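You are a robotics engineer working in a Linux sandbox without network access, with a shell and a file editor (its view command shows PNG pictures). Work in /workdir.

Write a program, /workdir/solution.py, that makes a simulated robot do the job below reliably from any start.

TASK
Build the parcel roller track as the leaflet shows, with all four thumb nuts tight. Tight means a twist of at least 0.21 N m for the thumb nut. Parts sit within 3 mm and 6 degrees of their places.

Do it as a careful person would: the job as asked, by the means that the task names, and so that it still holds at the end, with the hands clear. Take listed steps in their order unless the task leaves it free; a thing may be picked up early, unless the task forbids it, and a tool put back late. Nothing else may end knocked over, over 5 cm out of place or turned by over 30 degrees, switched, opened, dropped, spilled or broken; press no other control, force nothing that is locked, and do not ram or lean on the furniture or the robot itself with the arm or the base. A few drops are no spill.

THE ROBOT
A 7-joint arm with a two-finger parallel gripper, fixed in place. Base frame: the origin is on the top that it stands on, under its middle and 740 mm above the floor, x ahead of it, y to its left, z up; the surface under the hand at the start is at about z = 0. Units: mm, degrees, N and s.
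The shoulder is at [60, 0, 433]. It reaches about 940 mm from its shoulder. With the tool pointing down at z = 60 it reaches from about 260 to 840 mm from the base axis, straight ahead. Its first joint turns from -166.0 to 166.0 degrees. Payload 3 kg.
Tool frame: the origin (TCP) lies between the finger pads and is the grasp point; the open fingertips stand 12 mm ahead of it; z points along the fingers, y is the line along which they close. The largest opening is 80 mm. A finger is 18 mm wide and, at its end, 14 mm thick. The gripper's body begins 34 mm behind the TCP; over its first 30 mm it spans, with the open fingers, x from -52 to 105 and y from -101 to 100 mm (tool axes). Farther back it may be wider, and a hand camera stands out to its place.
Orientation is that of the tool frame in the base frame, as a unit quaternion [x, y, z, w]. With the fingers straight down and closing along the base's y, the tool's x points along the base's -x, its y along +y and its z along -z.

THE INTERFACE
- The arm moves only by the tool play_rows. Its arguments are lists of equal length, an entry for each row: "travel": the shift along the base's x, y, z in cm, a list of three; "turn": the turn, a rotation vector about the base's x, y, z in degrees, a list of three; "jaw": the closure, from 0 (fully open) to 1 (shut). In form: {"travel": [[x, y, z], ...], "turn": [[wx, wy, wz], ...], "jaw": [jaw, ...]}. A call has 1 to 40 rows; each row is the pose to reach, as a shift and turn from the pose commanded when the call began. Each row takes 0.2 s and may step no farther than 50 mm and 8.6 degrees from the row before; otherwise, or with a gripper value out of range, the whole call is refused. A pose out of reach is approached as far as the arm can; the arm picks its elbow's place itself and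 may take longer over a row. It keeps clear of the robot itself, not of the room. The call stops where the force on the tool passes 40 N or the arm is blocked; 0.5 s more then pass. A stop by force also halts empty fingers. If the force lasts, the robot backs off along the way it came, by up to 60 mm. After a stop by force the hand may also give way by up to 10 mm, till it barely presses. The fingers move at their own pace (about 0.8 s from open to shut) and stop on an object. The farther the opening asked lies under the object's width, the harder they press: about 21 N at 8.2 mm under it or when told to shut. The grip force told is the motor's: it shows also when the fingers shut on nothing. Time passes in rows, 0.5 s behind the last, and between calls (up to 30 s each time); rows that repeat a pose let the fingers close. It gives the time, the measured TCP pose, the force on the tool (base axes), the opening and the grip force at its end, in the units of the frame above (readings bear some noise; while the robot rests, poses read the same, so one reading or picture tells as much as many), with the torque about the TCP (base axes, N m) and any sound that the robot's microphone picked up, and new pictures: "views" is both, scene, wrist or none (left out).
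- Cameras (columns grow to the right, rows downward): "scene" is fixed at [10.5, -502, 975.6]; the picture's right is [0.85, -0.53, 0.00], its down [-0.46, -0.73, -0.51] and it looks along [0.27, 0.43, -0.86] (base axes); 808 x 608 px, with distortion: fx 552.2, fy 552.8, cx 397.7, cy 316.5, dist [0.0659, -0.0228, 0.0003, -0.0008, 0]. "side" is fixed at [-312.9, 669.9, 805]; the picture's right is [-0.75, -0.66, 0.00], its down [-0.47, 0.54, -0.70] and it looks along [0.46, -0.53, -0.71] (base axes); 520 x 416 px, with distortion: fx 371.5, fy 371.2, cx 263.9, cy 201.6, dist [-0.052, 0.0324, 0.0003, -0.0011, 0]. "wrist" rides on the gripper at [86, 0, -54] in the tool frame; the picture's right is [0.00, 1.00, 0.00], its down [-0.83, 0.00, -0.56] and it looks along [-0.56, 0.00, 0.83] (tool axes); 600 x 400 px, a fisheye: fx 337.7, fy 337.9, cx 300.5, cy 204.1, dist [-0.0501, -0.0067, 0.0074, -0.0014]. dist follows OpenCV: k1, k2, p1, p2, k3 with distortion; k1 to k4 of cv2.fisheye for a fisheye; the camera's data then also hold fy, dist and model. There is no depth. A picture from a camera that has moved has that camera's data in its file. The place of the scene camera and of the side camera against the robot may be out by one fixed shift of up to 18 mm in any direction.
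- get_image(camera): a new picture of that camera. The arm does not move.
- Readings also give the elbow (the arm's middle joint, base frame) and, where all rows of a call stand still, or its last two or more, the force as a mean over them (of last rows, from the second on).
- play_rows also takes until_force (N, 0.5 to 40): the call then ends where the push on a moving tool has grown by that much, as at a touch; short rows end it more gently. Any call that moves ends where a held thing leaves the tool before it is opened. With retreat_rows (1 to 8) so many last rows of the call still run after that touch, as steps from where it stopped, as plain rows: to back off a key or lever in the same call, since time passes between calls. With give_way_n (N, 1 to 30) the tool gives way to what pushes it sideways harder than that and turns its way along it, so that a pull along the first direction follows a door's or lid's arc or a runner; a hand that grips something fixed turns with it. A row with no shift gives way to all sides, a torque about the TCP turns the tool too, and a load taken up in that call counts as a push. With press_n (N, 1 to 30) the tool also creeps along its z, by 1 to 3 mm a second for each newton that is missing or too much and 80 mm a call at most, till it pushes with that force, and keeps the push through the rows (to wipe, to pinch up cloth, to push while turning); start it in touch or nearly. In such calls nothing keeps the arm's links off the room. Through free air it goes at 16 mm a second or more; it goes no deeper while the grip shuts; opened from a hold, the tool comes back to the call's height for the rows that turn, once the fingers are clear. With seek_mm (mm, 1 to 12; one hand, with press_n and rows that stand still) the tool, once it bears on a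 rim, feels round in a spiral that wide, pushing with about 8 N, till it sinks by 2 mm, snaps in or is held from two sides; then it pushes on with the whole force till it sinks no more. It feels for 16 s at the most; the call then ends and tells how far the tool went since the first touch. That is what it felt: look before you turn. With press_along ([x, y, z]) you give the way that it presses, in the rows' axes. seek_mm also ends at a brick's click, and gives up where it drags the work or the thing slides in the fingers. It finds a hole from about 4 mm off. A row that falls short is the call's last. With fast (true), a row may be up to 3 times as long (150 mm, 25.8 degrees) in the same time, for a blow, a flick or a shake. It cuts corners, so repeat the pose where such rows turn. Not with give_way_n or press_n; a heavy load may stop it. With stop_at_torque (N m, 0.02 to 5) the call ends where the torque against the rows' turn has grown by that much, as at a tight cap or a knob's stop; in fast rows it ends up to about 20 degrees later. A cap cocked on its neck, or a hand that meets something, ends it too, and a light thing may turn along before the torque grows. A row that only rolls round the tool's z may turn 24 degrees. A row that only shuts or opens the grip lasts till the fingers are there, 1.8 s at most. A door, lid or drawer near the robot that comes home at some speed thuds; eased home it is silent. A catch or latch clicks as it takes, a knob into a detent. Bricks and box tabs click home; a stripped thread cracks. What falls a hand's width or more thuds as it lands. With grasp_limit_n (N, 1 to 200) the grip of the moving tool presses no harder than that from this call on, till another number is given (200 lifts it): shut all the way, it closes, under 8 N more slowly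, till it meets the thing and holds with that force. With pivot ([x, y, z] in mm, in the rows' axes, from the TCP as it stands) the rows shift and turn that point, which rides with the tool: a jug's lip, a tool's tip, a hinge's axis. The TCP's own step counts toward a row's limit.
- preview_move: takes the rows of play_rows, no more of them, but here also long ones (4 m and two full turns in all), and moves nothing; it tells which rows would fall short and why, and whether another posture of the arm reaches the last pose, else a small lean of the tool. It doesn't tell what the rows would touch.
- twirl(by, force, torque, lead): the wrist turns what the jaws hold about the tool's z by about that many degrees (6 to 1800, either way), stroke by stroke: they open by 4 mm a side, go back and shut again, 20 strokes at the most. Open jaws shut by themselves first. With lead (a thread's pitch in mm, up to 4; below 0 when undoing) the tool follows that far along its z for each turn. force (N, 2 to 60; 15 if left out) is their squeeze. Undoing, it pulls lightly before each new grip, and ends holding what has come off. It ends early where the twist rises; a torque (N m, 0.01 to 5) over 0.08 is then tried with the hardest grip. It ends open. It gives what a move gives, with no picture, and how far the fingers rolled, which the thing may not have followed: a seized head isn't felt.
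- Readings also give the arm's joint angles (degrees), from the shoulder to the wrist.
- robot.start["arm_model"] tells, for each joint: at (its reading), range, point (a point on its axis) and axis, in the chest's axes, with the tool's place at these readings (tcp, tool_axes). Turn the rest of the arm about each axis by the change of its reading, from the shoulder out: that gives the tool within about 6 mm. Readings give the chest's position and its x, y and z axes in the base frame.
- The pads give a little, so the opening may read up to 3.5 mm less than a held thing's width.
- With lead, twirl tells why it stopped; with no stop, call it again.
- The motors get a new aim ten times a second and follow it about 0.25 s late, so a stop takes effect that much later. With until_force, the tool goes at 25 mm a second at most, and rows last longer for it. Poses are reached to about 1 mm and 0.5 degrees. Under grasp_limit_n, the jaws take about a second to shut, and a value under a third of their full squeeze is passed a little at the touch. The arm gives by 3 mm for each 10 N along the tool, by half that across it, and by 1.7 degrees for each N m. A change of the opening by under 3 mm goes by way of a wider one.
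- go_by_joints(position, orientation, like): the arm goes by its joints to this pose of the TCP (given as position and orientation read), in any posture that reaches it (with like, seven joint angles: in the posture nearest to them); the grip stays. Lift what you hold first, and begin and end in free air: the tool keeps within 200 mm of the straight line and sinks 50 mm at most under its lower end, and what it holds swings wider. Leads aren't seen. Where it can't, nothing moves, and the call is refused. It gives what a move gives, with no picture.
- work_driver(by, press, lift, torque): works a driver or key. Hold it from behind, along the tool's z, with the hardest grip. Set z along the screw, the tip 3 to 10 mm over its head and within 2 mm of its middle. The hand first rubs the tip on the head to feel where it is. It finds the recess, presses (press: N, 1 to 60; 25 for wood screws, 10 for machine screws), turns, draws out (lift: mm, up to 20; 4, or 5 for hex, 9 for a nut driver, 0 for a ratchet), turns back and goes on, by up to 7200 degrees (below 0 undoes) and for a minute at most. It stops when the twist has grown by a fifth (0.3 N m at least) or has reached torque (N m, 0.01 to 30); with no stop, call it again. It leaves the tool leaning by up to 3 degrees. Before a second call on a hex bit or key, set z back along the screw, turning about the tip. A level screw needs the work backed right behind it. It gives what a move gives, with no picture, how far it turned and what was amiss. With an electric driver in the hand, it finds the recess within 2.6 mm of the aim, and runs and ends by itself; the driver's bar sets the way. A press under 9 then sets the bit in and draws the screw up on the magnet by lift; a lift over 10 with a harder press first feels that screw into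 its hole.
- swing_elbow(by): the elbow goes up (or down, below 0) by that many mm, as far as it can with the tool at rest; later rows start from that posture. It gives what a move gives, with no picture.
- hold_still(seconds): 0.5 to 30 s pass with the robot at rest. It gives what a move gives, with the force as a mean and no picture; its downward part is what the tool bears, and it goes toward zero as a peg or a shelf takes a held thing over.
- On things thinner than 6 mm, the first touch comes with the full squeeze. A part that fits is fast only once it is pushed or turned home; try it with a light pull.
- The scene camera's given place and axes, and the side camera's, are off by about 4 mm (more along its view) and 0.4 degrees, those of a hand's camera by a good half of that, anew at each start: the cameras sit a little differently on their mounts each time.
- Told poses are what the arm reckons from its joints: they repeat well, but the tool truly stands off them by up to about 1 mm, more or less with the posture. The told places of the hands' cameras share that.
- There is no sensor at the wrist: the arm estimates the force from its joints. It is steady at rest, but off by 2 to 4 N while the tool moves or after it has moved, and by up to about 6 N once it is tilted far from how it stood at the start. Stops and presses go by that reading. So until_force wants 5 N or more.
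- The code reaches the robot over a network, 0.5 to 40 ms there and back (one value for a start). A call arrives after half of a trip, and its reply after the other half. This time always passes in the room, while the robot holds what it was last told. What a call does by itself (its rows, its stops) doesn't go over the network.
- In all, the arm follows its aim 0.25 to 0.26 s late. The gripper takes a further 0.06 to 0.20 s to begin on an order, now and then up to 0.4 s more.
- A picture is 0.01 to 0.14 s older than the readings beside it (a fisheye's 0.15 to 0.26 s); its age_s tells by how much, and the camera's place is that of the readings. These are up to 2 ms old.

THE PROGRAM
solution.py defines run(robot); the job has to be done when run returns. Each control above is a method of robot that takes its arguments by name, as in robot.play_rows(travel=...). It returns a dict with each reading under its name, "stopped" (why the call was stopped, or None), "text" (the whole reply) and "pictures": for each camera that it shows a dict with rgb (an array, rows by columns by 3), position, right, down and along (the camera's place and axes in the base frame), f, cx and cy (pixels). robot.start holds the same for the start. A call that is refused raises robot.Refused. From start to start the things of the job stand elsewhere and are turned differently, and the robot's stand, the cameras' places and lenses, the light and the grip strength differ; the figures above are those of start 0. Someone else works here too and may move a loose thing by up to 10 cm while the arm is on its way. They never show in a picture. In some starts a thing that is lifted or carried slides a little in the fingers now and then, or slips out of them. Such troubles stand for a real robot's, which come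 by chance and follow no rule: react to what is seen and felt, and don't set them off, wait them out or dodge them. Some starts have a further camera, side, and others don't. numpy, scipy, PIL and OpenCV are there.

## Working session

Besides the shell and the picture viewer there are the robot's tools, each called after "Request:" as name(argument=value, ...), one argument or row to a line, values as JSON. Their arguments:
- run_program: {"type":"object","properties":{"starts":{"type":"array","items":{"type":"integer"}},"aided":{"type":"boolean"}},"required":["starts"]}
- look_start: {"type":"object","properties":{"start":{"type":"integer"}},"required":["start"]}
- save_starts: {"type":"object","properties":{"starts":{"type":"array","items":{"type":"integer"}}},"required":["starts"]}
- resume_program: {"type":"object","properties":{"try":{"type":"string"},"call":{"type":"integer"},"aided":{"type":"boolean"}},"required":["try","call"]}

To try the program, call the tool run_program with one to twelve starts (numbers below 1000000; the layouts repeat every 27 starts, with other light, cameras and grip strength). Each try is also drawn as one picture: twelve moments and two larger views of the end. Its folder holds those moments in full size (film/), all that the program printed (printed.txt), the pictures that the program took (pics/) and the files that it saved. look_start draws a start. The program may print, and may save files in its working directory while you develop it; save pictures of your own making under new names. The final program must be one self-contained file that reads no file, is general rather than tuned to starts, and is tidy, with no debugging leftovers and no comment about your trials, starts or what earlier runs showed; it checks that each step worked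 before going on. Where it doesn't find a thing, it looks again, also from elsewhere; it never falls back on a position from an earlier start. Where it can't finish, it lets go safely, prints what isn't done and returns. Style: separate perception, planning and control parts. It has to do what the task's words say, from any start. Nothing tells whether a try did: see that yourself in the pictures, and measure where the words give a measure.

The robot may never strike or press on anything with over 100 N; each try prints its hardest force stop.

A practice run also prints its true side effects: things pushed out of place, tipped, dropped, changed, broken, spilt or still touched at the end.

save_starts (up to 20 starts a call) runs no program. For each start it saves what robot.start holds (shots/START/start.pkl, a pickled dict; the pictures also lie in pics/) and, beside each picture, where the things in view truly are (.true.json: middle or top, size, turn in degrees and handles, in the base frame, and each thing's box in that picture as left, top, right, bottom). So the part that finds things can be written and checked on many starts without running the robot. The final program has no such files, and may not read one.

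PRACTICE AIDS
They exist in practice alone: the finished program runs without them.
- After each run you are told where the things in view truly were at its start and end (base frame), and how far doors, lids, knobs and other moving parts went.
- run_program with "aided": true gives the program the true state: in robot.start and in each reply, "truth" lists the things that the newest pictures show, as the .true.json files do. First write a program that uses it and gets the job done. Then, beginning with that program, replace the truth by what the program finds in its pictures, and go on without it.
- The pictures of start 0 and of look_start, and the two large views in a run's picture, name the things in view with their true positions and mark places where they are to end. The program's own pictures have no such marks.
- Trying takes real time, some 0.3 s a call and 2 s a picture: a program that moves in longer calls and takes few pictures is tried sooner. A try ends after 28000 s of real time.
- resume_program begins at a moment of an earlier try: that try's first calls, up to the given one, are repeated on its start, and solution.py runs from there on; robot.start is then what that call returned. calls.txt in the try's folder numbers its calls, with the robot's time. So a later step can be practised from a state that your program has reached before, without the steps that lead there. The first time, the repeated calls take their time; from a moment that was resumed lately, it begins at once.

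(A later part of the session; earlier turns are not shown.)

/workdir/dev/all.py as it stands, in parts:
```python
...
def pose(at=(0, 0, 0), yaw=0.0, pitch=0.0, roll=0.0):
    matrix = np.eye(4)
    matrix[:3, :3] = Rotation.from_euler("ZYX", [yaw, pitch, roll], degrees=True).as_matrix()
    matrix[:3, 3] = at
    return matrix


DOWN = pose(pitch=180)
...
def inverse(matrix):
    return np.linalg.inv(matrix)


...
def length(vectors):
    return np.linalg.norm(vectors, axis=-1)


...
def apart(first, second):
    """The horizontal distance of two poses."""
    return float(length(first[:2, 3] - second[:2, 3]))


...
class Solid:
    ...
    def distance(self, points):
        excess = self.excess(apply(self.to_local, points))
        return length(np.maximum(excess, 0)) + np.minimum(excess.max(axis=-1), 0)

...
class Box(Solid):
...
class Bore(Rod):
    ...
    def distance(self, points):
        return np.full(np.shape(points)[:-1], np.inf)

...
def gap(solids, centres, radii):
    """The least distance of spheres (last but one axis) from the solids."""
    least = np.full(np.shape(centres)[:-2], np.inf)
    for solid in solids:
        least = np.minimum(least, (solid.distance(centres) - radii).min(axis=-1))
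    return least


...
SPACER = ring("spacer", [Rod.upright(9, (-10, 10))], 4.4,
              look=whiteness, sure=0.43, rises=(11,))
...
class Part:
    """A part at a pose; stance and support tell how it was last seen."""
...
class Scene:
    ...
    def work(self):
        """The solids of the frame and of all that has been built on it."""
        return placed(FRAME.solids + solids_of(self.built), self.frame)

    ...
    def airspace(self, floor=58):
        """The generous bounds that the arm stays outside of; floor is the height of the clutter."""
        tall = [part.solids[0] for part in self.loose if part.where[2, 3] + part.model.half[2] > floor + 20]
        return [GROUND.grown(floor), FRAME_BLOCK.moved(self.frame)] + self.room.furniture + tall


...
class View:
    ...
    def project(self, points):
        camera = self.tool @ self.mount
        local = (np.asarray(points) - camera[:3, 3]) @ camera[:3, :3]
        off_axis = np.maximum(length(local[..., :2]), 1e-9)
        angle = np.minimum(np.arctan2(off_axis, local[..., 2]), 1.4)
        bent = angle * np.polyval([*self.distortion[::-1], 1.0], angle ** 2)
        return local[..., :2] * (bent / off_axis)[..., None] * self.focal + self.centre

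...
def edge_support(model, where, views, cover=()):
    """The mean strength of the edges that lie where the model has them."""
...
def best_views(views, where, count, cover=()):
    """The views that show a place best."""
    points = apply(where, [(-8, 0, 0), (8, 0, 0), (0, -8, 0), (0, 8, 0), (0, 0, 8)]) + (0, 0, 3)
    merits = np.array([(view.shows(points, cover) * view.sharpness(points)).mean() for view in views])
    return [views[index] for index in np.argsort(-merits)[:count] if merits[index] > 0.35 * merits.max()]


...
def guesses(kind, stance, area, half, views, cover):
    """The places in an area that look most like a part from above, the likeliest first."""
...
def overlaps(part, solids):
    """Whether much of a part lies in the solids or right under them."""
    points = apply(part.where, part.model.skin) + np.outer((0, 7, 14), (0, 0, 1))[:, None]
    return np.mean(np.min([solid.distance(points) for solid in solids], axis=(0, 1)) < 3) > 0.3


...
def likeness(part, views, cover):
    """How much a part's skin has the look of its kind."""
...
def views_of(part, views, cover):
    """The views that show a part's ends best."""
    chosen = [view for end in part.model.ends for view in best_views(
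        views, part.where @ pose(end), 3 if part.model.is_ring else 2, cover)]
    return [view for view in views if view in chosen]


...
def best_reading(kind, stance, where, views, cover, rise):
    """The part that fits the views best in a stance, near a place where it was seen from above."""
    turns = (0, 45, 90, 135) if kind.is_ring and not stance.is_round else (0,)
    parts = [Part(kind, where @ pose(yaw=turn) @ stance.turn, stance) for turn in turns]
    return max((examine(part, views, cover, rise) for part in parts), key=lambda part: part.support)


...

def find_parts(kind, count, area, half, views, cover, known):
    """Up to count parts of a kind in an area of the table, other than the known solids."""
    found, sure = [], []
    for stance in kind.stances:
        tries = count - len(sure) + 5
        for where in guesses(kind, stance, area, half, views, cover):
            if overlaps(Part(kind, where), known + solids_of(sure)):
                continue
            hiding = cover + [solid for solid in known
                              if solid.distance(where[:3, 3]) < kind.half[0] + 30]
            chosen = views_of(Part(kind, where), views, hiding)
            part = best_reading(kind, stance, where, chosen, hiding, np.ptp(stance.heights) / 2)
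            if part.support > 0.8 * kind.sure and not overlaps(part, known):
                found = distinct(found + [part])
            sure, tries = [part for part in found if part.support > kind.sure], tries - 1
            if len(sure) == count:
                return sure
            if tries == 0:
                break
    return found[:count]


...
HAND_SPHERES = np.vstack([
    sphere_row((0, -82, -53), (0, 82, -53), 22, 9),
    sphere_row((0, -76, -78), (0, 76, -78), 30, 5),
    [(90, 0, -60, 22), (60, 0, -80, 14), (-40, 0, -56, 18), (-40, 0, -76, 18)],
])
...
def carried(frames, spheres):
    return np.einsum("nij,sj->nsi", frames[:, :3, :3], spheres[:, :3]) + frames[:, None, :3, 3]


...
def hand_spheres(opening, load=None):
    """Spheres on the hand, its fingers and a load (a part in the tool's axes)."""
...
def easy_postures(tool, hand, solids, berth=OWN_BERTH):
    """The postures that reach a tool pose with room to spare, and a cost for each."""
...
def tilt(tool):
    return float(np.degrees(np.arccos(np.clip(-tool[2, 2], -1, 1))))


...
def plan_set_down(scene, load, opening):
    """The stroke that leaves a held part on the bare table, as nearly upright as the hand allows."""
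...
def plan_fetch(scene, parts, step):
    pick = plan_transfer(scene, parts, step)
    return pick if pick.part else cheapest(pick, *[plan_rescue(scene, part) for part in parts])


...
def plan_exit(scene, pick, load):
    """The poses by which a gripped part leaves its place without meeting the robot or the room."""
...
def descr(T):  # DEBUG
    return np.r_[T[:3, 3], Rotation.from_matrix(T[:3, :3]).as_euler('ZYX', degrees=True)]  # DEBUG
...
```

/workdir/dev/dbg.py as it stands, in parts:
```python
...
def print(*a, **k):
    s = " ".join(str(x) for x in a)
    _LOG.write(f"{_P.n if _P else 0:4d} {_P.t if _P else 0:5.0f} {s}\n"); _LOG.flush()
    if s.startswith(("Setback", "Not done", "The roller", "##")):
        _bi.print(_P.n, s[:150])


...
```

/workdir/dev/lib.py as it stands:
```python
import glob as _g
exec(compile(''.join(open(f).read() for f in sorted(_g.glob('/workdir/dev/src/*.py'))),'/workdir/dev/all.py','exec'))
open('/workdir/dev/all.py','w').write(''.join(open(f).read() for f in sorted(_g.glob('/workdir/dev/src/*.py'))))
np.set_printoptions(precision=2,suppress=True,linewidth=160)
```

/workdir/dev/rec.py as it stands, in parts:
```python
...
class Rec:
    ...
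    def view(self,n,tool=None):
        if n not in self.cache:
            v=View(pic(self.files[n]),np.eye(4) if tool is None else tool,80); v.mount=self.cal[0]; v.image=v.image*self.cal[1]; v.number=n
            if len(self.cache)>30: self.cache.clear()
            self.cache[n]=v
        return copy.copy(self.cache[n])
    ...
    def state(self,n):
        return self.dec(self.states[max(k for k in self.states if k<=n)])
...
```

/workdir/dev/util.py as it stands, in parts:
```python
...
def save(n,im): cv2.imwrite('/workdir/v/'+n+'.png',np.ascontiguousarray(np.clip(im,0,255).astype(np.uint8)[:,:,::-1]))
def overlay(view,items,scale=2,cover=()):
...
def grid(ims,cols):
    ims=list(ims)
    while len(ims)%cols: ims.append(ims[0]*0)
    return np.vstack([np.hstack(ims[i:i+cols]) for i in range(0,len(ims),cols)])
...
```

```bash
cd /workdir; cat dev/t31.out; for s in 2 23 24 26; do echo == $s; sed 's/; the commanded pose[^[]*/ /; s/stopped in row//; s/  */ /g' runs/037_start$s/log.txt | cut -c1-150 | grep -v -E "frame|gauge|held|wiggled|ends"; done
```

```text
2 7 40s0r8p0t13k0 8 23s0r8p0t30k0 7 11 12 6 9 8 2 2 10 4 6 2 1/120(2) 1/120(2) 8/60(9) 4/120(5) 24s
8 1 1 5 5 9 7 45s-43r8p24t26k49 4 7 10 2 3 7 4 4 2 1/120(2) 1/120(2) 5/120(6) 12/120(3) 19s
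13 1 2 3 35s43r8p0t12k0 9 9 8 8 5 5 1 1 5 4 3 2 1/120(2) 1/120(2) 6/120(6) 4/120(4) 28s
4 1 1 8 18s0r8p12t22k0 9 9 8 4 6 5 1 1 5 3 6 2 1/120(2) 1/120(2) 4/120(6) 3/120(3) 13s
11 1 1 4 9 9 8 20s-43r7p12t13k0 5 9 8 1 1 7 7 5 2 1/120(2) 1/120(2) 7/90(7) 5/120(4) 19s
24 1 1 4 11 9 9 7 15s0r19p12t22k18 5 16s22r4p0t12k10 2 3 6 3 1 2 1/120(2) 3/120(2) 7/120(5) 6/120(2) 21s
20 1 2 5 6 11 12 18s0r8p0t24k0 4 7 9 1 1 9 4 4 1 1/120(2) 1/120(2) 5/120(7) 4/120(3) 13s
14 1 2 3 15 7 9 8 5 4 5 1 2 6 6 5 3 1/120(2) 1/120(2) 4/120(5) 1/120(2) 40s
12 1 1 5 7 9 9 8 16s0r19p12t22k18 5 7 1 2 7 4 3 3 1/120(2) 1/120(2) 6/120(5) 5/120(3) 32s
== 2
 31 43 survey [302.5 156.3 0. -90.6 0. -0. ] ['gu58', 'gu49', 'ke58', 'ke56', 'br52', 'br50', 'st53', 'st49', 'st49', 'st49', 'st47', 'en43', 'th70', 
 37 78 ## case steel roller [437. 266. 14.] 47
 39 105 see [438.4 266.8 15.9 86.6 -1.6 -0.1] [1. 0.7 1.9] 0.54 0.54 0
 39 105 pick 27 [22. 7.5 0. ] 12 36 [ 57. 31. -16. 145. 1. -5. -42.]
 42 116 see [437.5 266.5 14. 87.3 0. -0.2] [-0.9 -0.3 -1.9] 0.48 0.49 0
 45 122 stop: 12: the force on the tool changed by as much as was asked [438.8 289.1 27.5]
 45 122 miss [0.6 3. 5.7]
 48 125 Setback: something was in the way of the fingers at the steel roller.
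 53 139 see [438.8 267. 15.9 86.7 -1. -0.2] [1.3 0.5 1.9] 0.53 0.53 0
 53 139 pick 26 [0. 7.5 0. ] 12 36 [ 56. 30. -16. 148. 2. -6. -46.]
 56 151 see [438.2 267.1 14.4 86.8 -1.1 -0.2] [-0.6 0.1 -1.5] 0.48 0.49 0
 59 156 stop: 11: the force on the tool changed by as much as was asked [435.9 266.7 31.4]
 59 156 miss [-0.2 1.3 9.6]
 62 159 Setback: something was in the way of the fingers at the steel roller.
 67 173 see [438.7 266.7 16.1 87. 0.1 -0.2] [ 0.5 -0.4 1.7] 0.54 0.54 0
 67 173 pick 28 [0. 7.5 0. ] 12 36 [ 65. 32. -15. 143. 48. -2. 97.]
 71 189 see [437.9 266.3 14.4 87.1 -1.1 -0.2] [-0.8 -0.4 -1.7] 0.45 0.43 0
 74 194 stop: 11: the force on the tool changed by as much as was asked [434.4 266.6 33.2]
 74 194 miss [-0.4 -0.6 11.6]
 77 197 Setback: something was in the way of the fingers at the steel roller.
 83 216 see [438.4 266.7 15.4 86.6 -0.7 -0.3] [0.5 0.3 1. ] 0.53 0.53 0
 83 216 pick 34 [-22. 7.5 0. ] 12 36 [ 67. 33. -16. 141. 45. -1. 102.]
 87 232 see [437.9 266.5 14.2 87. 0.4 -0.3] [-0.5 -0.1 -1.2] 0.49 0.48 0
 90 237 stop: 11: the force on the tool changed by as much as was asked [436.4 289.3 30.5]
 90 237 miss [-0.5 -0.8 9.2]
 93 240 Setback: something was in the way of the fingers at the steel roller.
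 94 242 ## case brake roller [625. 505. 19.] 19
 98 254 see [629.5 506.1 14.7 83.4 0.4 0. ] [ 4.3 0.6 -3.9] 0.47 0.47 0
 98 254 pick 24 [ -0. 4. -24.] 24 62 [ 57. 59. -14. 92. 22. 8. -194.]
 102 267 see [629.2 504.9 15.2 83.3 -0.5 0. ] [-0.3 -1.2 0.5] 0.45 0.47 0
 105 272 miss [0.7 0.1 0.4]
 106 274 gap 29.8
 108 277 place 3 4 [ 23. 12. 2. 161. 20. 31. 7.]
 125 305 seat [-1.4 -0. -0. 0.3 -0. 0. ] 0.54
 125 305 ## ok
 126 306 The roller track is built and its four nuts are tight.
 126 306 ## robot 306 s, real 429 s, cpu 119 s
== 23
 35 53 survey [302.6 268.1 0. -87.9 -0. -0. ] ['gu58', 'gu52', 'ke62', 'ke58', 'br42', 'br42', 'st53', 'st53', 'st52', 'st50', 'st49', 'en42', 'th66',
 40 90 ## case spacer [255. 55. 23.] 40
 45 106 see [265.4 57.1 20.3 -94.4 74.3 177. ] [10.5 2.1 -2.3] 0.41 0.41 2
 45 106 pick 22 [-10.6 3. -74.3] 0 27 [ -3. 20. 1. 161. -134. 1. 43.]
 53 121 see [265.6 56.2 17. -94.4 74.4 177.4] [ 0.2 -0.9 -3.3] 0.36 0.25 2
 56 127 stop: 12: the force on the tool changed by as much as was asked [265.9 55.9 34.6]
 56 127 miss [-0.2 0.4 6.6]
 59 131 Setback: something was in the way of the fingers at the spacer.
 63 136 see [251. 57.1 14.4 -96.7 84.2 176. ] [-14.6 1. -2.7] 0.32 0.32 2
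 69 147 search []
 69 147 Setback: the spacer was not where it had been seen.
 72 159 see [ 337.2 -221.1 10.2 -0.1 0.4 -0.5] [1. 1.6 2.1] 0.65 0.65 1
 72 159 pick 1 [ 0. 11. 0.] 1 27 [-36. 22. -2. 160. 0. -2. -38.]
 75 163 see [ 337. -221.1 10.8 -0.1 0.3 -0.3] [-0.2 -0.1 0.6] 0.61 0.59 1
 78 170 miss [ 0.6 0.1 -0.3]
 79 170 gap 16.8
 81 174 place 0 2 [ 71. 23. -1. 142. 1. 15. 97.]
 86 181 set down [-105. 440.3 20.5] 0
 90 189 stop: 12: the force on the tool changed by as much as was asked [-105.2 440.6 21.2]
 97 198 search [(array([-104.9, 440.4, 9.1, 0. , -0. , -0. ]), 0.47)]
 97 198 ## ok
 97 198 ## case spacer [ 272. -249. 8.] 2
 101 207 see [ 273.4 -247.4 10.1 -0.1 0.4 0.2] [1.1 2. 2.3] 0.62 0.62 1
 101 207 pick 2 [ 0. 11. 0.] 0 27 [-49. 21. -0. 164. 0. -4. 31.]
 104 211 see [ 273.3 -247.5 10.2 -0.1 0.5 0.2] [-0.1 -0. 0.1] 0.6 0.59 1
 108 218 miss [0.3 0.2 0.6]
 109 219 gap 16.0
 111 222 place 0 2 [ 71. 23. -1. 142. 1. 15. 97.]
 116 230 set down [ 54.7 471.6 21.1] 0
 128 248 search [(array([ 55.4, 472.2, 9.3, -0. , -0. , 0. ]), 0.47)]
 128 248 ## ok
 128 248 ## case spacer [ 337. -221. 11.] 1
 132 256 see [ 340. -269.8 10.5 -0.1 0.1 -0.4] [-1. 0.8 2.9] 0.6 0.6 1
 132 256 pick 1 [ 0. 11. 0.] 0 27 [-43. 24. -1. 154. 1. 2. -44.]
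 135 261 see [ 340. -269.9 10.3 -0.1 -0.1 -1. ] [-0. -0.1 -0.3] 0.59 0.6 1
 138 268 miss [-0.5 0.5 -0.4]
 139 269 gap 16.3
 141 272 place 0 2 [ 72. 23. -1. 142. 2. 15. 97.]
 146 281 set down [-41.1 463.8 20.7] 0
 157 299 search [(array([-42. , 463.9, 9.4, -0. , -0. , 0. ]), 0.48)]
 157 299 ## ok
 157 299 The roller track is built and its four nuts are tight.
 157 299 ## robot 299 s, real 408 s, cpu 68 s
== 24
 31 48 survey [339.3 344.3 0. -85.9 -0. -0. ] ['gu69', 'gu63', 'ke67', 'ke64', 'br54', 'br49', 'st60', 'st56', 'st56', 'st55', 'st48', 'en50', 'th76',
 36 82 ## case brake roller [548. 655. 17.] 21
 40 107 see [549.5 655.1 15.6 88.9 -0.1 0. ] [ 1.4 0.4 -1.3] 0.59 0.59 0
 40 107 pick 26 [43. 7.5 0. ] 6 42 [ 45. 71. 14. 55. -23. 54. -191.]
 47 128 see [549.9 655.2 15. 88.7 0.2 0. ] [ 0.4 0.1 -0.5] 0.57 0.62 0
 52 135 miss [-0. -0.7 1.1]
 53 136 gap 31.1
 54 138 stop: 4: the force on the tool passed its limit at 40 N (the readings are from after the stop); the c [550.1 609.6 30.3]
 54 138 Setback: the brake roller does not come free.
 55 139 stop: 3: the force on the tool passed its limit at 40 N (the readings are from after the stop); the c [549.5 609.1 36.7]
 55 139 set down [-48.5 500.9 23.6] 0
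 56 140 stop: the force on the tool passed its limit at 55 N (the readings are from after the stop) [520.2 629. 41.1]
 57 141 stop: 1: the force on the tool passed its limit at 43 N (the readings are from after the stop); the c [520.1 629. 41.1]
 57 141 Setback: the arm was stopped on its way.
 58 143 set down [-48.5 500.9 23.6] 0
 64 155 stop: 12: the force on the tool changed by as much as was asked [-48.9 501.2 28.2]
 71 166 search [(array([-50.3, 460.5, 14.3, 89.4, -0.5, -0. ]), 0.5)]
 73 170 see [-50. 460.9 15.4 89.4 0.1 0. ] [0.3 0.4 1.2] 0.64 0.64 0
 73 170 pick 1 [-0. 4. 0.] 0 36 [103. 30. 0. 139. -1. 12. 14.]
 76 175 see [-50.1 460.9 15.4 89.3 -0.1 0. ] [-0.1 -0. -0.1] 0.57 0.52 0
 79 180 miss [ 0.5 -0.1 -0.1]
 80 181 gap 29.2
 82 184 place 1 4 [ 48. 20. 0. 150. -0. 10. 44.]
 98 208 seat [-0.4 0.5 -0. 0. 0. 0. ] 0.55
 98 208 ## ok
 98 208 ## case end stop [336. 790. 32.] 15
 102 217 see [334.6 789.8 30.5 0.1 -0. -0. ] [-1. -0.6 -1.1] 0.52 0.52 0
 102 217 pick 15 [ 0. 19. -12.] 22 24 [ 73. 65. -2. 69. -10. 26. -98.]
 105 223 see [335.2 790.1 32.3 0.1 -0. -0. ] [0.6 0.3 1.8] 0.44 0.38 0
 108 228 miss [ 0.2 -0.7 -0.3]
 109 229 gap 8.1
 111 232 place 1 2 [ 29. 10. 4. 157. 13. 24. 18.]
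 128 258 seat [-1.4 0.1 -1.1 -0.1 0.2 1.5] 0.48
 128 258 ## ok
 128 258 ## case thumb nut [ 423. -152. 7.] 3
 131 264 see [ 423.7 -153.9 12.9 0.5 -5. 18.4] [ 0.2 -1.6 5.5] 0.54 0.54 1
 131 264 pick 3 [-0. 10.5 15. ] 4 37 [-38. 24. 11. 153. -0. 2. 72.]
 135 273 see [ 423. -151.8 11.7 1. -1.2 45.5] [-0.7 2.1 -1.2] 0.6 0.63 1
 135 273 Setback: the thumb nut lies otherwise than planned for.
 139 284 see [ 423.5 -151.9 10.8 1.1 -1.1 45.2] [ 0.6 -0.1 -1. ] 0.69 0.69 1
 139 284 pick 6 [-0. 10.5 38. ] 9 37 [-36. 26. 9. 147. 0. 16. 68.]
 142 290 see [ 423. -151.9 11.9 1.1 -1.1 45.8] [-0.6 0.1 1.2] 0.67 0.65 1
 145 298 miss [-0.5 -0.4 0.1]
 146 298 gap 25.9
 148 301 place 0 8 [ 76. 46. -2. 94. -11. 76. -194.]
 153 312 set down [-48.4 456.6 19. ] 29
 166 339 search [(array([-48.2, 459.6, 6.2, 0. , -0. , -0. ]), 0.73)]
 166 339 ## ok
 166 339 The roller track is built and its four nuts are tight.
 166 339 ## robot 339 s, real 458 s, cpu 73 s
== 26
 32 45 survey [332.3 34.5 0. -88.2 -0. 0. ] ['gu53', 'gu51', 'ke63', 'ke61', 'br52', 'br50', 'st55', 'st53', 'st53', 'st52', 'st52', 'en44', 'th72', '
 38 82 ## case guide rail [ 410. -347. 14.] 15
 43 107 see [ 410.6 -347.9 13.7 -0.4 0.7 68.4] [ 0.8 -1.3 -0.7] 0.42 0.39 1
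 43 107 pick 16 [-0.1 0. 0. ] 0 25 [-44. 32. -1. 135. 1. 14. -46.]
 46 112 see [ 410. -347.5 13.9 -0.1 0.1 68.5] [-0.6 0.3 0.2] 0.42 0.47 1
 49 118 stop: 12: the force on the tool changed by as much as was asked [ 409.7 -347.6 20.1]
 49 118 miss [-0.2 0.1 2.2]
 50 119 gap 11.7
 52 122 Setback: regrip.
 53 123 set down [ 409.9 -347.5 17.9] 1
 64 138 search [(array([ 356.8, -346.5, 8.2, 0.1, -0. , 91.2]), 0.47)]
 70 152 see [ 410.8 -346.2 7.9 0.1 0.1 89.8] [54. 0.3 -0.3] 0.52 0.56 1
 70 152 pick 17 [-0. 0. 0.] 0 25 [-45. 32. 0. 135. -1. 13. -44.]
 73 157 see [ 410.7 -346.1 8.1 0.1 0.1 90.2] [-0.1 0. 0.2] 0.56 0.68 1
 76 162 stop: 12: the force on the tool passed its limit at 40 N (the readings are from after the stop); the [ 410.4 -346.8 19.9]
 76 162 miss [-0.3 0.6 5.2]
 79 165 Setback: something was in the way of the fingers at the guide rail.
 86 178 see [ 410.4 -346.6 8.4 0. 0.3 87.9] [-0.3 -0.4 0.3] 0.48 0.48 1
 86 178 pick 20 [-0. -0. 0.] 0 25 [ -73. 36. 22. 132. -42. 19. -194.]
 92 191 see [ 410.4 -346.4 8.3 0. 0.2 88. ] [-0. 0.1 -0.1] 0.44 0.33 1
 95 196 stop: 12: the force on the tool changed by as much as was asked [ 411. -346.9 20. ]
 95 196 miss [-0.6 -0.4 5.6]
 98 200 Setback: something was in the way of the fingers at the guide rail.
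 105 212 see [ 412.6 -342.8 23. -3.2 6.3 62.5] [ 2.2 3.6 14.7] 0.35 0.21 1
 109 220 search [(array([ 409.7, -346.2, 8.5, -0. , -0.2, 91. ]), 0.6)]
 109 220 Setback: the guide rail was not where it had been seen.
 109 220 The roller track is built and its four nuts are tight.
 109 220 ## robot 220 s, real 315 s, cpu 60 s
```

```bash
cd /workdir/dev; export OMP_NUM_THREADS=1; cat > t50.py <<'EOF'
from rec import *
import re
def calls(run):
    return open(glob.glob(f'/workdir/runs/*{run}')[-1]+'/calls.txt').read().splitlines()
for l in calls('037_start2')[40:48]: print(l[:400])
EOF
python3 t50.py; sed -n 12,40p util.py; ls /workdir/runs/037_start2/film /workdir/runs/037_start2/pics | head -50
```

```text
41 115.7 s go_by_joints
42 116.4 s play_rows
43 117.6 s play_rows
44 118.5 s play_rows
45 121.6 s play_rows
46 122.3 s play_rows
47 123.8 s play_rows
48 124.9 s play_rows
    for model,where in items:
        t=Trace(view,model,where,2,cover)
        if not len(t.points): continue
        o,w=t.nearest_edges()
        for u,a,b in zip(t.pixels,o,w):
            cv2.circle(im,tuple((((u+0.5)*scale-0.5)*8).astype(int)),8,(0,255,0) if abs(a)<1 and b>0.25 else (255,0,0),-1,cv2.LINE_AA,3)
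    return im
def grid(ims,cols):
    ims=list(ims)
    while len(ims)%cols: ims.append(ims[0]*0)
    return np.vstack([np.hstack(ims[i:i+cols]) for i in range(0,len(ims),cols)])
def label(im,t):
    im=np.ascontiguousarray(np.clip(im,0,255).astype(np.uint8)); cv2.putText(im,str(t),(5,18),0,0.55,(255,0,255),2); return im
def ortho(v,frame,xr,yr,res):
    X,Y=np.meshgrid(np.arange(*xr,res),np.arange(*yr,res)); P=apply(frame,np.stack([X,Y,0*X],-1)); return v.colours(v.project(P))
def descr(T):
    return np.r_[T[:3,3],Rotation.from_matrix(T[:3,:3]).as_euler('ZYX',degrees=True)]
def mdesc(M): return M[:3,3].round(2),rotation_vector(M@inverse(CAMERA_MOUNT)).round(2)
M0=twist((0,0,0,-.16,0,.04))@CAMERA_MOUNT; M0[:3,3]=(86.1,0.05,-53.85)
def v0(run,n,gap):
    p=pic(glob.glob(f'/workdir/runs/{run}_*/pics/{n}_wrist.png')[0]); s=pickle.load(open('/workdir/shots/0/start.pkl','rb'))
    v=View(p,shifted(told(p),s['position']-told(s['pictures']['wrist'])[:3,3]),gap); v.mount=M0; return v
/workdir/runs/037_start2/film:
00_0s.png
01_12s.png
02_32s.png
03_69s.png
04_104s.png
05_122s.png
06_156s.png
07_182s.png
08_211s.png
09_237s.png
10_282s.png
11_307s.png

/workdir/runs/037_start2/pics:
000_scene.json
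000_scene.png
000_side.json
000_side.png
000_wrist.json
000_wrist.png
003_wrist.json
003_wrist.png
006_wrist.json
006_wrist.png
008_wrist.json
008_wrist.png
011_wrist.json
011_wrist.png
013_wrist.json
013_wrist.png
016_wrist.json
016_wrist.png
018_wrist.json
018_wrist.png
020_wrist.json
020_wrist.png
023_wrist.json
023_wrist.png
025_wrist.json
025_wrist.png
029_wrist.json
029_wrist.png
031_wrist.json
031_wrist.png
034_wrist.json
034_wrist.png
037_wrist.json
037_wrist.png
041_wrist.json
```

View /workdir/runs/037_start2/film.png

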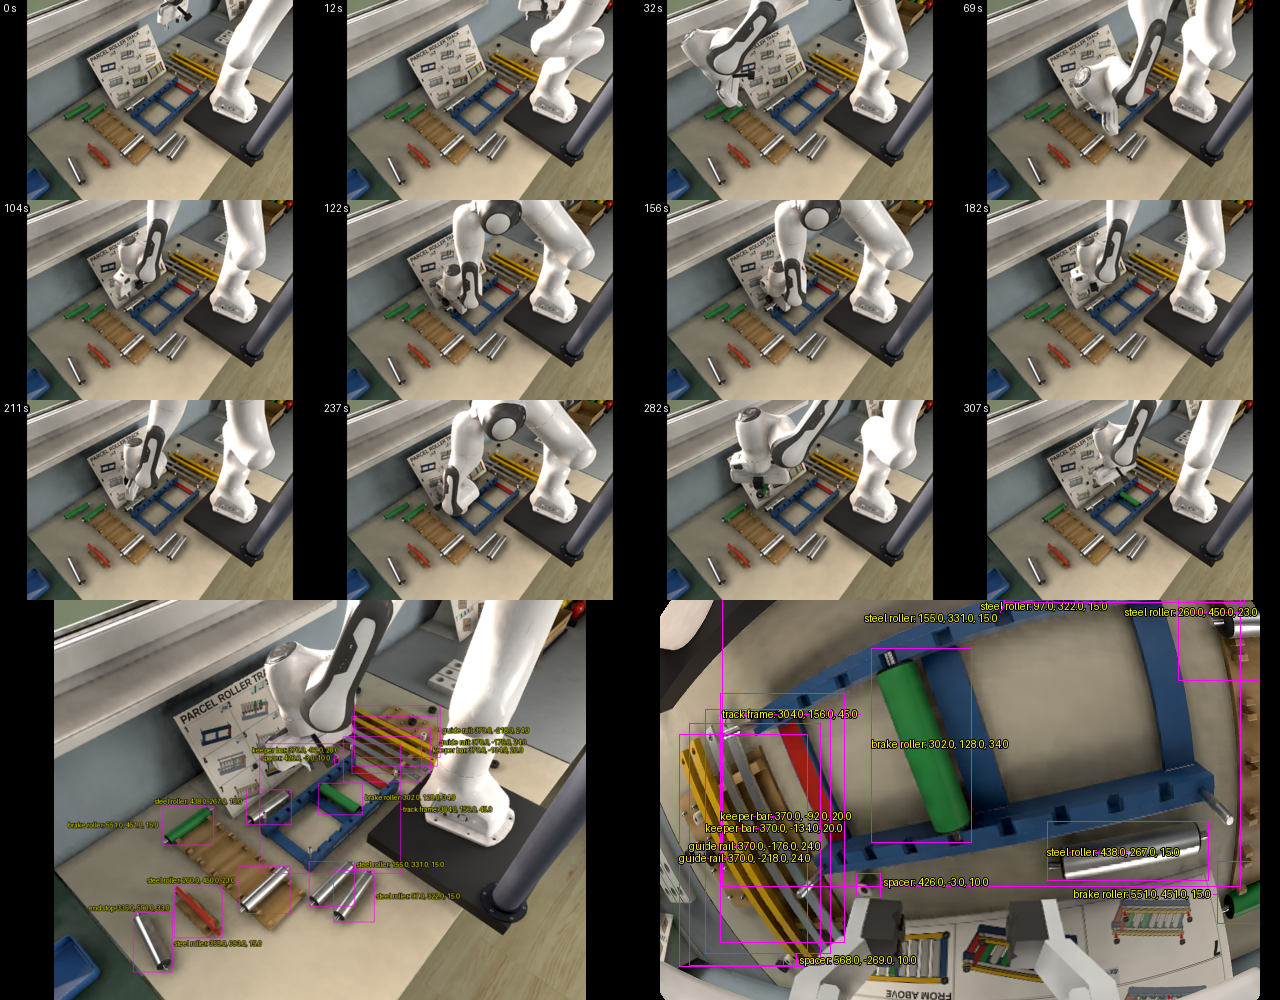

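```bash
cd /workdir/dev; export OMP_NUM_THREADS=1; sed 's/; the commanded pose[^[]*/ /; s/stopped in row//; s/  */ /g' ../runs/036_start2/log.txt | cut -c1-150 | sed -n 1,45p; cat > t51.py <<'EOF'
from rec import *
r=Rec('037_start2'); sc,todo,_,load,J=r.state(40); print(descr(sc.room.leaflet),descr(sc.frame))
p=min(sc.loose,key=lambda p:length(p.where[:3,3]-(438,267,15))); p.where=pose((438.2,266.8,15),87)
board=Box(sc.room.leaflet@pose((74.25,0,128.6),pitch=30)@pose((4,0,0)),(4,210,148.5))
body=np.array([(x,y,z,0) for x in(-18,18) for y in np.arange(-101,102,4) for z in (-34,-45,-64)]+[(x,y,-90,0) for x in(-30,30) for y in (-101,101)],float)
for roll in (0,3,6,9,12):
  for shift in (-3,0,3,6,9):
    op=34+2*abs(shift)
    tool=p.where@pose((0,-shift,0))@pose(roll=-roll)@pose((0,0,7.5))@DOWN
    if tool[0,2]<0: tool=p.where@pose((0,-shift,0))@pose(roll=roll)@pose((0,0,7.5))@DOWN
    H=hand_spheres(op); F=H[len(HAND_SPHERES):]
    g=lambda S,h: gap(S,carried(tool[None],h),h[:,3])[0]
    print(roll,shift,tool[:3,3].round(1),'leaflet true %.1f model %.1f | frame finger %.1f body %.1f'%(g([board],body),g(sc.room.furniture,H),g(sc.work(),F),g(sc.work(),body)))
EOF
python3 t51.py
```

```text
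 31 45 survey [302.4 156. 0. -90.6 0. -0. ] ['gu58', 'gu48', 'ke59', 'ke57', 'br51', 'br47', 'st51', 'st50', 'st49', 'st48', 'st47', 'en43', 'th69', '
 37 80 gauge [-0.6 0.4 -0.1] 0.45
 37 80 ## case steel roller [436. 266. 16.] 30
 39 101 see [438.1 266.7 15.4 87.1 -0.1 0.1] [ 2. 1.1 -0.2] 0.53 0.53
 39 101 pick 23 [0. 7.5 0. ] 12 36 [ 57. 30. -17. 147. 2. -5. -46.]
 42 110 see [437.6 266.7 14.5 87.1 -0.4 0.1] [-0.5 0. -0.8] 0.48 0.46
 45 115 stop: 12: the force on the tool changed by as much as was asked [436.3 267.1 30. ]
 45 115 miss [0.4 1.9 7.9]
 48 118 Setback: something was in the way of the fingers at the steel roller.
 53 130 see [439. 266.9 15.8 86.5 -1.3 0.1] [1.4 0.2 1.3] 0.54 0.54
 53 130 pick 24 [0. 7.5 0. ] 12 36 [ 55. 30. -15. 147. 2. -6. -46.]
 56 139 see [438.4 267.2 14.2 86.9 -1.1 0.1] [-0.6 0.4 -1.6] 0.48 0.48
 59 144 stop: 11: the force on the tool changed by as much as was asked [435.8 266.8 31.5]
 59 144 miss [-0.2 1. 10. ]
 62 147 Setback: something was in the way of the fingers at the steel roller.
 67 158 see [438.6 266.7 14.9 86.4 -1.5 0.1] [ 0.2 -0.5 0.7] 0.54 0.54
 67 158 pick 29 [0. 7.5 0. ] 12 36 [ 54. 30. -15. 148. -0. -6. -44.]
 70 167 see [438.5 267. 14.9 86.8 -0.7 0.1] [-0.2 0.2 -0. ] 0.5 0.49
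 73 172 stop: 12: the force on the tool changed by as much as was asked [436.7 267.2 29.8]
 73 172 miss [0.3 1.3 7.5]
 76 176 Setback: something was in the way of the fingers at the steel roller.
 80 186 see [438.8 266.1 13.3 85.6 -5.5 0.2] [ 0.3 -0.9 -1.6] 0.5 0.5
 80 186 pick 31 [22. 7.5 0. ] 13 36 [ 49. 31. -9. 147. 2. -9. -46.]
 83 195 see [438.7 266.7 14.6 87.2 -0.1 0. ] [-0.1 0.6 1.3] 0.5 0.51
 88 202 miss [0.3 1. 0.6]
 89 203 gap 29.3
 91 206 place 1 4 [ 48. 17. 0. 154. -0. 8. 49.]
 95 212 held [ 0.7 -0. 1.1 0.1 0.5 -0. ] 0.47
 95 212 frame 1.5 0.54
 99 222 wiggled to -5.3
 100 223 held [-0. 0. 0.3 -0.1 -0.2 -0. ] 0.48
 100 223 ends [0.8 1.3]
 105 229 frame 1.8 0.5
 108 236 gauge [ 0.1 -0.6 0.3] 0.44
 108 236 seat [ 1. 0.1 -0.4 -0.2 -0.3 0. ] 0.51
 108 236 ## ok
 108 236 ## case brake roller [625. 505. 19.] 17
 111 244 see [629.3 504.7 15.3 83.3 -0.3 0. ] [ 4.6 -0.6 -3.2] 0.47 0.47
 111 244 pick 21 [ -0. 4. -24.] 25 62 [ 56. 58. -13. 92. 21. 7. -194.]
 112 250 Setback: there is no free way for the arm.
 114 253 Setback: there is no free way for the arm.
 115 258 Setback: there is no free way for the arm.
 116 264 Setback: there is no free way for the arm.
 117 271 The roller track is built and its four nuts are tight.
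 117 271 ## robot 271 s, real 416 s, cpu 106 s
[486.12 146.47   5.64   0.06  -0.3    0.  ] [303.13 156.43   0.   -90.68   0.     0.  ]
0 -3 [435.2 267.   22.5] leaflet true -3.7 model -18.6 | frame finger -1.5 body 16.5
0 0 [438.2 266.8  22.5] leaflet true -3.8 model -21.2 | frame finger 2.7 body 16.5
0 3 [441.2 266.6  22.5] leaflet true -3.7 model -23.8 | frame finger 2.7 body 16.5
0 6 [444.2 266.5  22.5] leaflet true -3.9 model -26.4 | frame finger 2.7 body 16.5
0 9 [447.2 266.3  22.5] leaflet true -3.7 model -27.0 | frame finger 2.7 body 16.5
3 -3 [434.8 267.   22.5] leaflet true -3.6 model -13.7 | frame finger -3.8 body 13.2
3 0 [437.8 266.8  22.5] leaflet true -3.7 model -16.3 | frame finger 1.2 body 13.1
3 3 [440.8 266.7  22.5] leaflet true -3.7 model -18.9 | frame finger 1.2 body 12.9
3 6 [443.8 266.5  22.5] leaflet true -3.9 model -21.5 | frame finger 1.2 body 12.7
3 9 [446.8 266.3  22.5] leaflet true -3.9 model -24.1 | frame finger 1.2 body 12.6
6 -3 [434.4 267.   22.5] leaflet true -3.3 model -8.6 | frame finger -6.0 body 10.1
6 0 [437.4 266.8  22.5] leaflet true -3.8 model -11.2 | frame finger -0.0 body 9.7
6 3 [440.4 266.7  22.5] leaflet true -3.6 model -13.8 | frame finger 0.0 body 9.4
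6 6 [443.4 266.5  22.5] leaflet true -3.4 model -16.4 | frame finger 0.0 body 9.2
6 9 [446.4 266.4  22.5] leaflet true -4.0 model -19.0 | frame finger 0.0 body 8.9
9 -3 [434.  267.   22.4] leaflet true -3.2 model -3.5 | frame finger -7.1 body 6.9
9 0 [437.  266.9  22.4] leaflet true -3.7 model -6.1 | frame finger -1.1 body 6.5
9 3 [440.  266.7  22.4] leaflet true -3.8 model -8.7 | frame finger -1.1 body 6.1
9 6 [443.  266.5  22.4] leaflet true -3.9 model -11.3 | frame finger -1.4 body 5.5
9 9 [446.  266.4  22.4] leaflet true -3.8 model -13.9 | frame finger -1.9 body 5.0
12 -3 [433.6 267.   22.3] leaflet true 0.2 model 1.7 | frame finger -8.0 body 4.2
12 0 [436.6 266.9  22.3] leaflet true -2.4 model -0.9 | frame finger -3.0 body 3.3
12 3 [439.6 266.7  22.3] leaflet true -3.3 model -3.5 | frame finger -3.6 body 2.6
12 6 [442.6 266.6  22.3] leaflet true -3.4 model -6.1 | frame finger -4.2 body 2.3
12 9 [445.6 266.4  22.3] leaflet true -3.8 model -8.7 | frame finger -4.9 body 1.7
```

```bash
cd /workdir/dev; export OMP_NUM_THREADS=1; grep -E "^ *5[2-8] " ../runs/037_start24/log.txt | cut -c1-600; ls ../runs/037_start24/film; cat > t52.py <<'EOF'
from rec import *
r=Rec('037_start24'); sc,todo,_,load,J=r.state(40); print(descr(sc.room.table),descr(sc.room.leaflet))
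p=min(sc.loose,key=lambda p:length(p.where[:3,3]-(548,655,15))); p.where=pose((549.5,655.1,15.6),88.9)
st=[s for s in todo if s.kind is p.model][0]
e=plan_fetch(sc,[p],st); print(e.cost,descr(e.tool),e.joints.round(),e.opening)
for w in e.way+[e.hover]:
    J,c=easy_postures(w,hand_spheres(30),sc.airspace(20),-1); H=hand_spheres(30)
    print(descr(w),[round(gap([s],carried(w[None],H),H[:,3])[0]) for s in sc.room.furniture], len(J))
print([descr(t) for t in plan_exit(sc,e,Part(p.model,e.held))])
v=r.view(47,r.tools[47][0]); save('a',grid([overlay(r.view(n,r.tools[n][0]),[(p.model,p.where)],1) for n in (40,47)],2))
EOF
python3 t52.py
```

```text
  52   135    miss [-0.  -0.7  1.1]
  53   136    gap 31.1
  54   138    stop: stopped in row 4: the force on the tool passed its limit at 40 N (the readings are from after the stop); the c [550.1 609.6  30.3]
  54   138 Setback: the brake roller does not come free.
  55   139    stop: stopped in row 3: the force on the tool passed its limit at 40 N (the readings are from after the stop); the c [549.5 609.1  36.7]
  55   139    set down [-48.5 500.9  23.6] 0
  56   140    stop: the force on the tool passed its limit at 55 N (the readings are from after the stop); the commanded pose is n [520.2 629.   41.1]
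  57   141    stop: stopped in row 1: the force on the tool passed its limit at 43 N (the readings are from after the stop); the c [520.1 629.   41.1]
  57   141 Setback: the arm was stopped on its way.
  58   143    set down [-48.5 500.9  23.6] 0
00_0s.png
01_20s.png
02_39s.png
03_75s.png
04_114s.png
05_134s.png
06_162s.png
07_194s.png
08_228s.png
09_253s.png
10_298s.png
11_339s.png
[294.41 344.52  -0.    -0.07   0.    -0.  ] [480.52 343.52   7.51   0.09  -0.7   -0.01]
22.91370743899712 [548.27 612.22  19.58  73.9    0.   174.  ] [  49.   71.    6.   55.  -15.   53. -194.] 42.41726926092496
[542.75 613.82  99.28  73.9    0.   174.  ] [55, 82, 303, 894, 11] 14
[542.75 613.82  74.28  73.9    0.   174.  ] [55, 106, 300, 893, 7] 13
[545.76 612.95  44.44  73.9    0.   174.  ] [52, 135, 299, 892, 1] 12
[547.27 612.51  29.52  73.9    0.   174.  ] [50, 150, 299, 891, 0] 10
[548.27 612.22  19.58  73.9    0.   174.  ] [49, 160, 300, 891, 0] 6
[542.75 613.82  99.28  73.9    0.   174.  ] [55, 82, 303, 894, 11] 14
[array([548.27, 612.22,  44.58,  73.9 ,   0.  , 174.  ]), array([542.75, 613.82,  99.28,  73.9 ,   0.  , 174.  ])]
```

View /workdir/v/a.png

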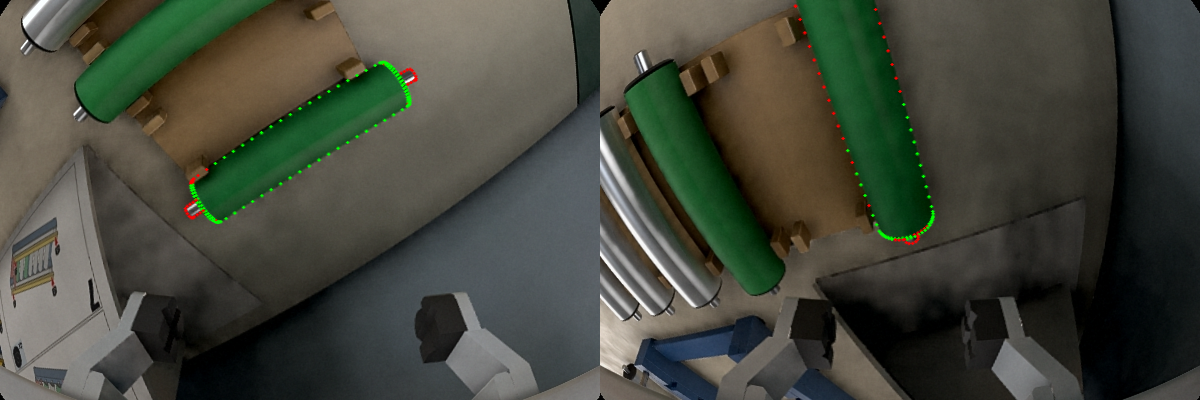

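```bash
cd /workdir/dev; python3 -c "
import cv2,numpy as np
a=cv2.imread('/workdir/runs/037_start24/film/05_134s.png'); print(a.shape)
b=cv2.imread('/workdir/runs/037_start24/film/03_75s.png')
cv2.imwrite('/workdir/v/a.png',np.hstack([cv2.resize(x,None,fx=1.2,fy=1.2,interpolation=cv2.INTER_CUBIC) for x in (a,b)]))"; sed -n 50,60p ../runs/037_start24/calls.txt
```

```text
(400, 640, 3)
50 133.2 s play_rows
51 134.2 s play_rows
52 135.1 s play_rows
53 136.5 s play_rows
54 137.8 s play_rows
55 138.7 s play_rows
56 140.1 s go_by_joints
57 140.7 s play_rows
58 142.8 s play_rows
59 145.5 s go_by_joints
60 147.7 s go_by_joints
```

View /workdir/v/a.png

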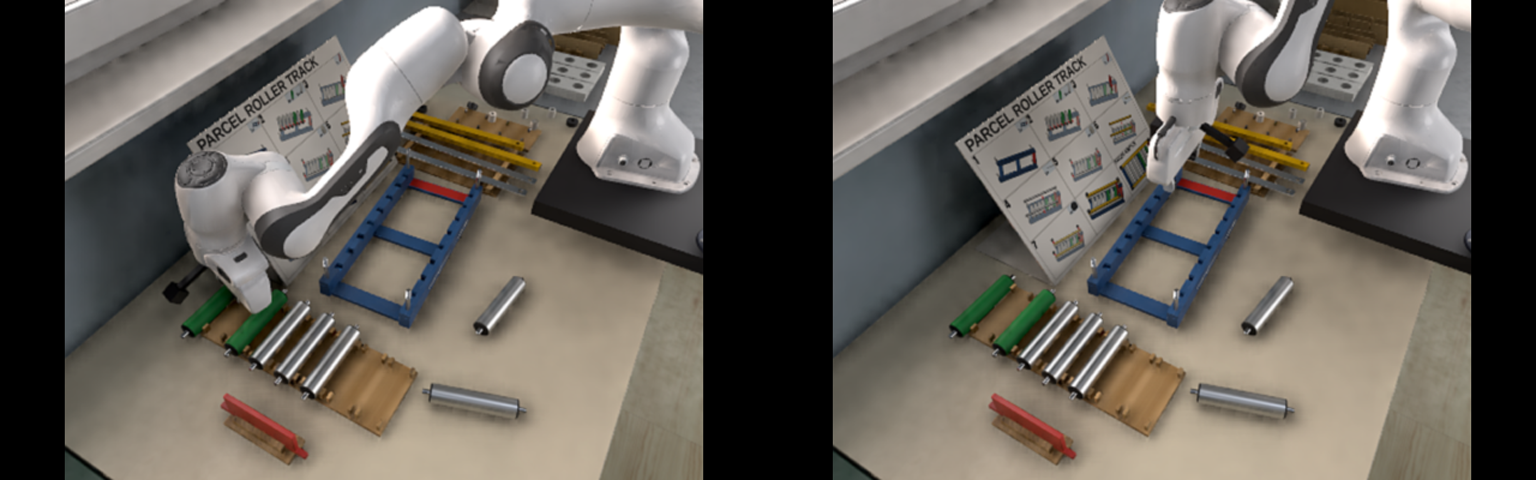

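```bash
cd /workdir/dev; export OMP_NUM_THREADS=1; cat > t53.py <<'EOF'
from rec import *
r=Rec('037_start23')
for n,a,res in r.calls('find_parts',0,40):
    if a[0] is SPACER: break
kind,count,area,half,views,cover,known=a
print([(descr(p.where).round(),round(p.support,2),kind.stances.index(p.stance)) for p in res])
T=pose((216,-221,9))
for si,st in enumerate(kind.stances):
    G=guesses(kind,st,area,half,views,cover)
    G=[w for w in G if not overlaps(Part(kind,w),known)]
    idx=[i for i,w in enumerate(G) if apart(w,T)<15]
    print(si,len(G),idx)
    for i in idx[:1]:
        w=G[i]; hiding=cover+[s for s in known if s.distance(w[:3,3])<39]; ch=views_of(Part(kind,w),views,hiding)
        p=best_reading(kind,st,w,ch,hiding,np.ptp(st.heights)/2); print('   ',descr(w),descr(p.where),p.support,likeness(p,ch,hiding),edge_support(kind,p.where,ch,hiding),len(ch))
        if si==2: best=p
ims=[]
def crop(v,p,s=40):
    im=overlay(v,[(p.model,p.where)],4); im0=overlay(v,[],4); u=(v.project(p.where[:3,3])*4).astype(int); o=[]
    for x in (im0,im):
        x=np.pad(x,((200,200),(200,200),(0,0))); o.append(x[u[1]+200-100:u[1]+200+100,u[0]+200-100:u[0]+200+100])
    return np.vstack(o)
for p in (best,res[-1]):
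    ims+=[crop(v,p) for v in best_views(views,p.where,3,cover)]
for n,a,res in r.calls('examine',44,53):
    if a[3] and a[0].stance is SPACER.stances[2] and res.support>.35: ims.append(crop(a[1][-1],res))
save('a',grid(ims[:8],8))
EOF
python3 t53.py
```

```text
[(array([ 336., -223.,    8.,   -0.,    1.,   -2.]), 0.59, 1), (array([ 272., -249.,    8.,   -0.,    1.,   -1.]), 0.58, 1), (array([ 339., -272.,    8.,   -0.,    2.,   -2.]), 0.54, 1), (array([255.,  55.,  23.,   0.,  -1., -55.]), 0.47, 1)]
0 99 [3]
    [ 208.23 -220.59   14.5    -0.08    0.      0.  ] [ 215.   -220.71   10.89   -0.08   -0.     -0.  ] 0.26942336231055536 0.6056307135401545 0.26942336231055536 3
1 99 [3]
    [ 208.23 -220.59   14.5    -0.08    0.      0.  ] [ 213.86 -220.62   11.33   -0.19  -16.08   -1.59] 0.3240415378115596 0.7400364811356003 0.3240415378115596 3
2 95 [0]
    [ 212.73 -220.6    13.     -0.08    0.      0.  ] [ 215.54 -222.06    7.   -132.04   89.6   144.57] 0.49435559366036097 0.7074522649919665 0.49435559366036097 3
3 141 [35]
    [ 217.25 -211.6    41.     -0.08    0.      0.  ] [ 222.47 -220.72   21.27   -0.11  -17.68   -6.15] 0.2596895797766189 0.4072967735496727 0.2596895797766189 3
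4 142 [15]
    [ 221.74 -214.61   41.     -0.08    0.      0.  ] [ 217.93 -221.12   17.89  175.75   76.7  -177.68] 0.0 0.10543217530121675 0.38608245089228405 3
```

View /workdir/v/a.png

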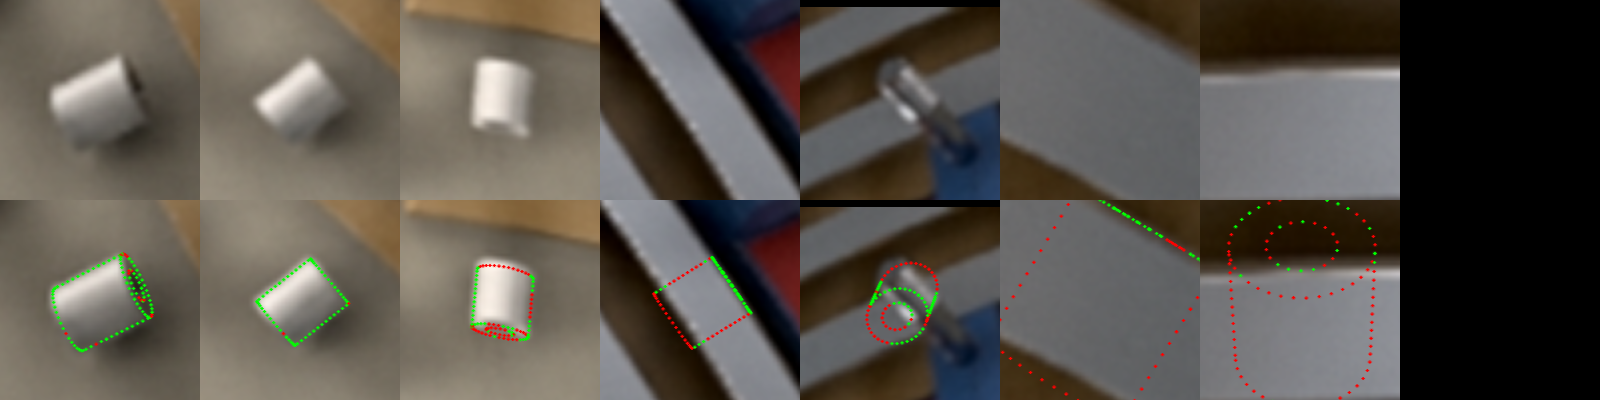

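```bash
cd /workdir/dev; export OMP_NUM_THREADS=1; cat > t54.py <<'EOF'
from rec import *
r=Rec('037_start26')
ims=[]
for n,a,res in r.calls('examine',40,75):
    if a[3]: ims+=[overlay(v,[(res.model,res.where)],1) for v in a[1][-2:]]; print(n,[v.number for v in a[1]])
save('a',grid([ims[0],ims[1],ims[3],ims[-1]],2))
sc,todo,_,load,J=r.state(52); print(descr(load.where),tilt(inverse(load.where)))
t=time.time(); print(plan_set_down(sc,load,25).cost,time.time()-t)
EOF
python3 t54.py; python3 t31.py 26 23 5
```

```text
43 [41, 43]
46 [41, 43, 46]
70 [67, 70]
73 [67, 70, 73]
26 4 6 5 10 12 12 10 5 13 14 4 1 4 1 9 [guide rail [ 411. -347.   15.] rescue 15 down 15 plain 1] 4/120(5) 1/120(2) 4/120(5) 1/120(2) 17s
23 1 1 4 10 9 9 9 5 10 32s-0r6p0t16k10 1 1 6 [spacer [ 216. -221.    8.] rescue 14 down 5 plain 1] 4 3 1/120(2) 1/120(2) 6/120(6) 4/120(4) 24s
5 1 2 4 10 9 9 9 6 15 5 1 1 12 7 13 3 1/120(2) 1/120(2) 11/30(21) 6/120(5) 31sTraceback (most recent call last):
  File "/workdir/dev/t54.py", line 7, in <module>
    sc,todo,_,load,J=r.state(52); print(descr(load.where),tilt(inverse(load.where)))
                                              ^^^^^^^^^^
AttributeError: 'NoneType' object has no attribute 'where'
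```

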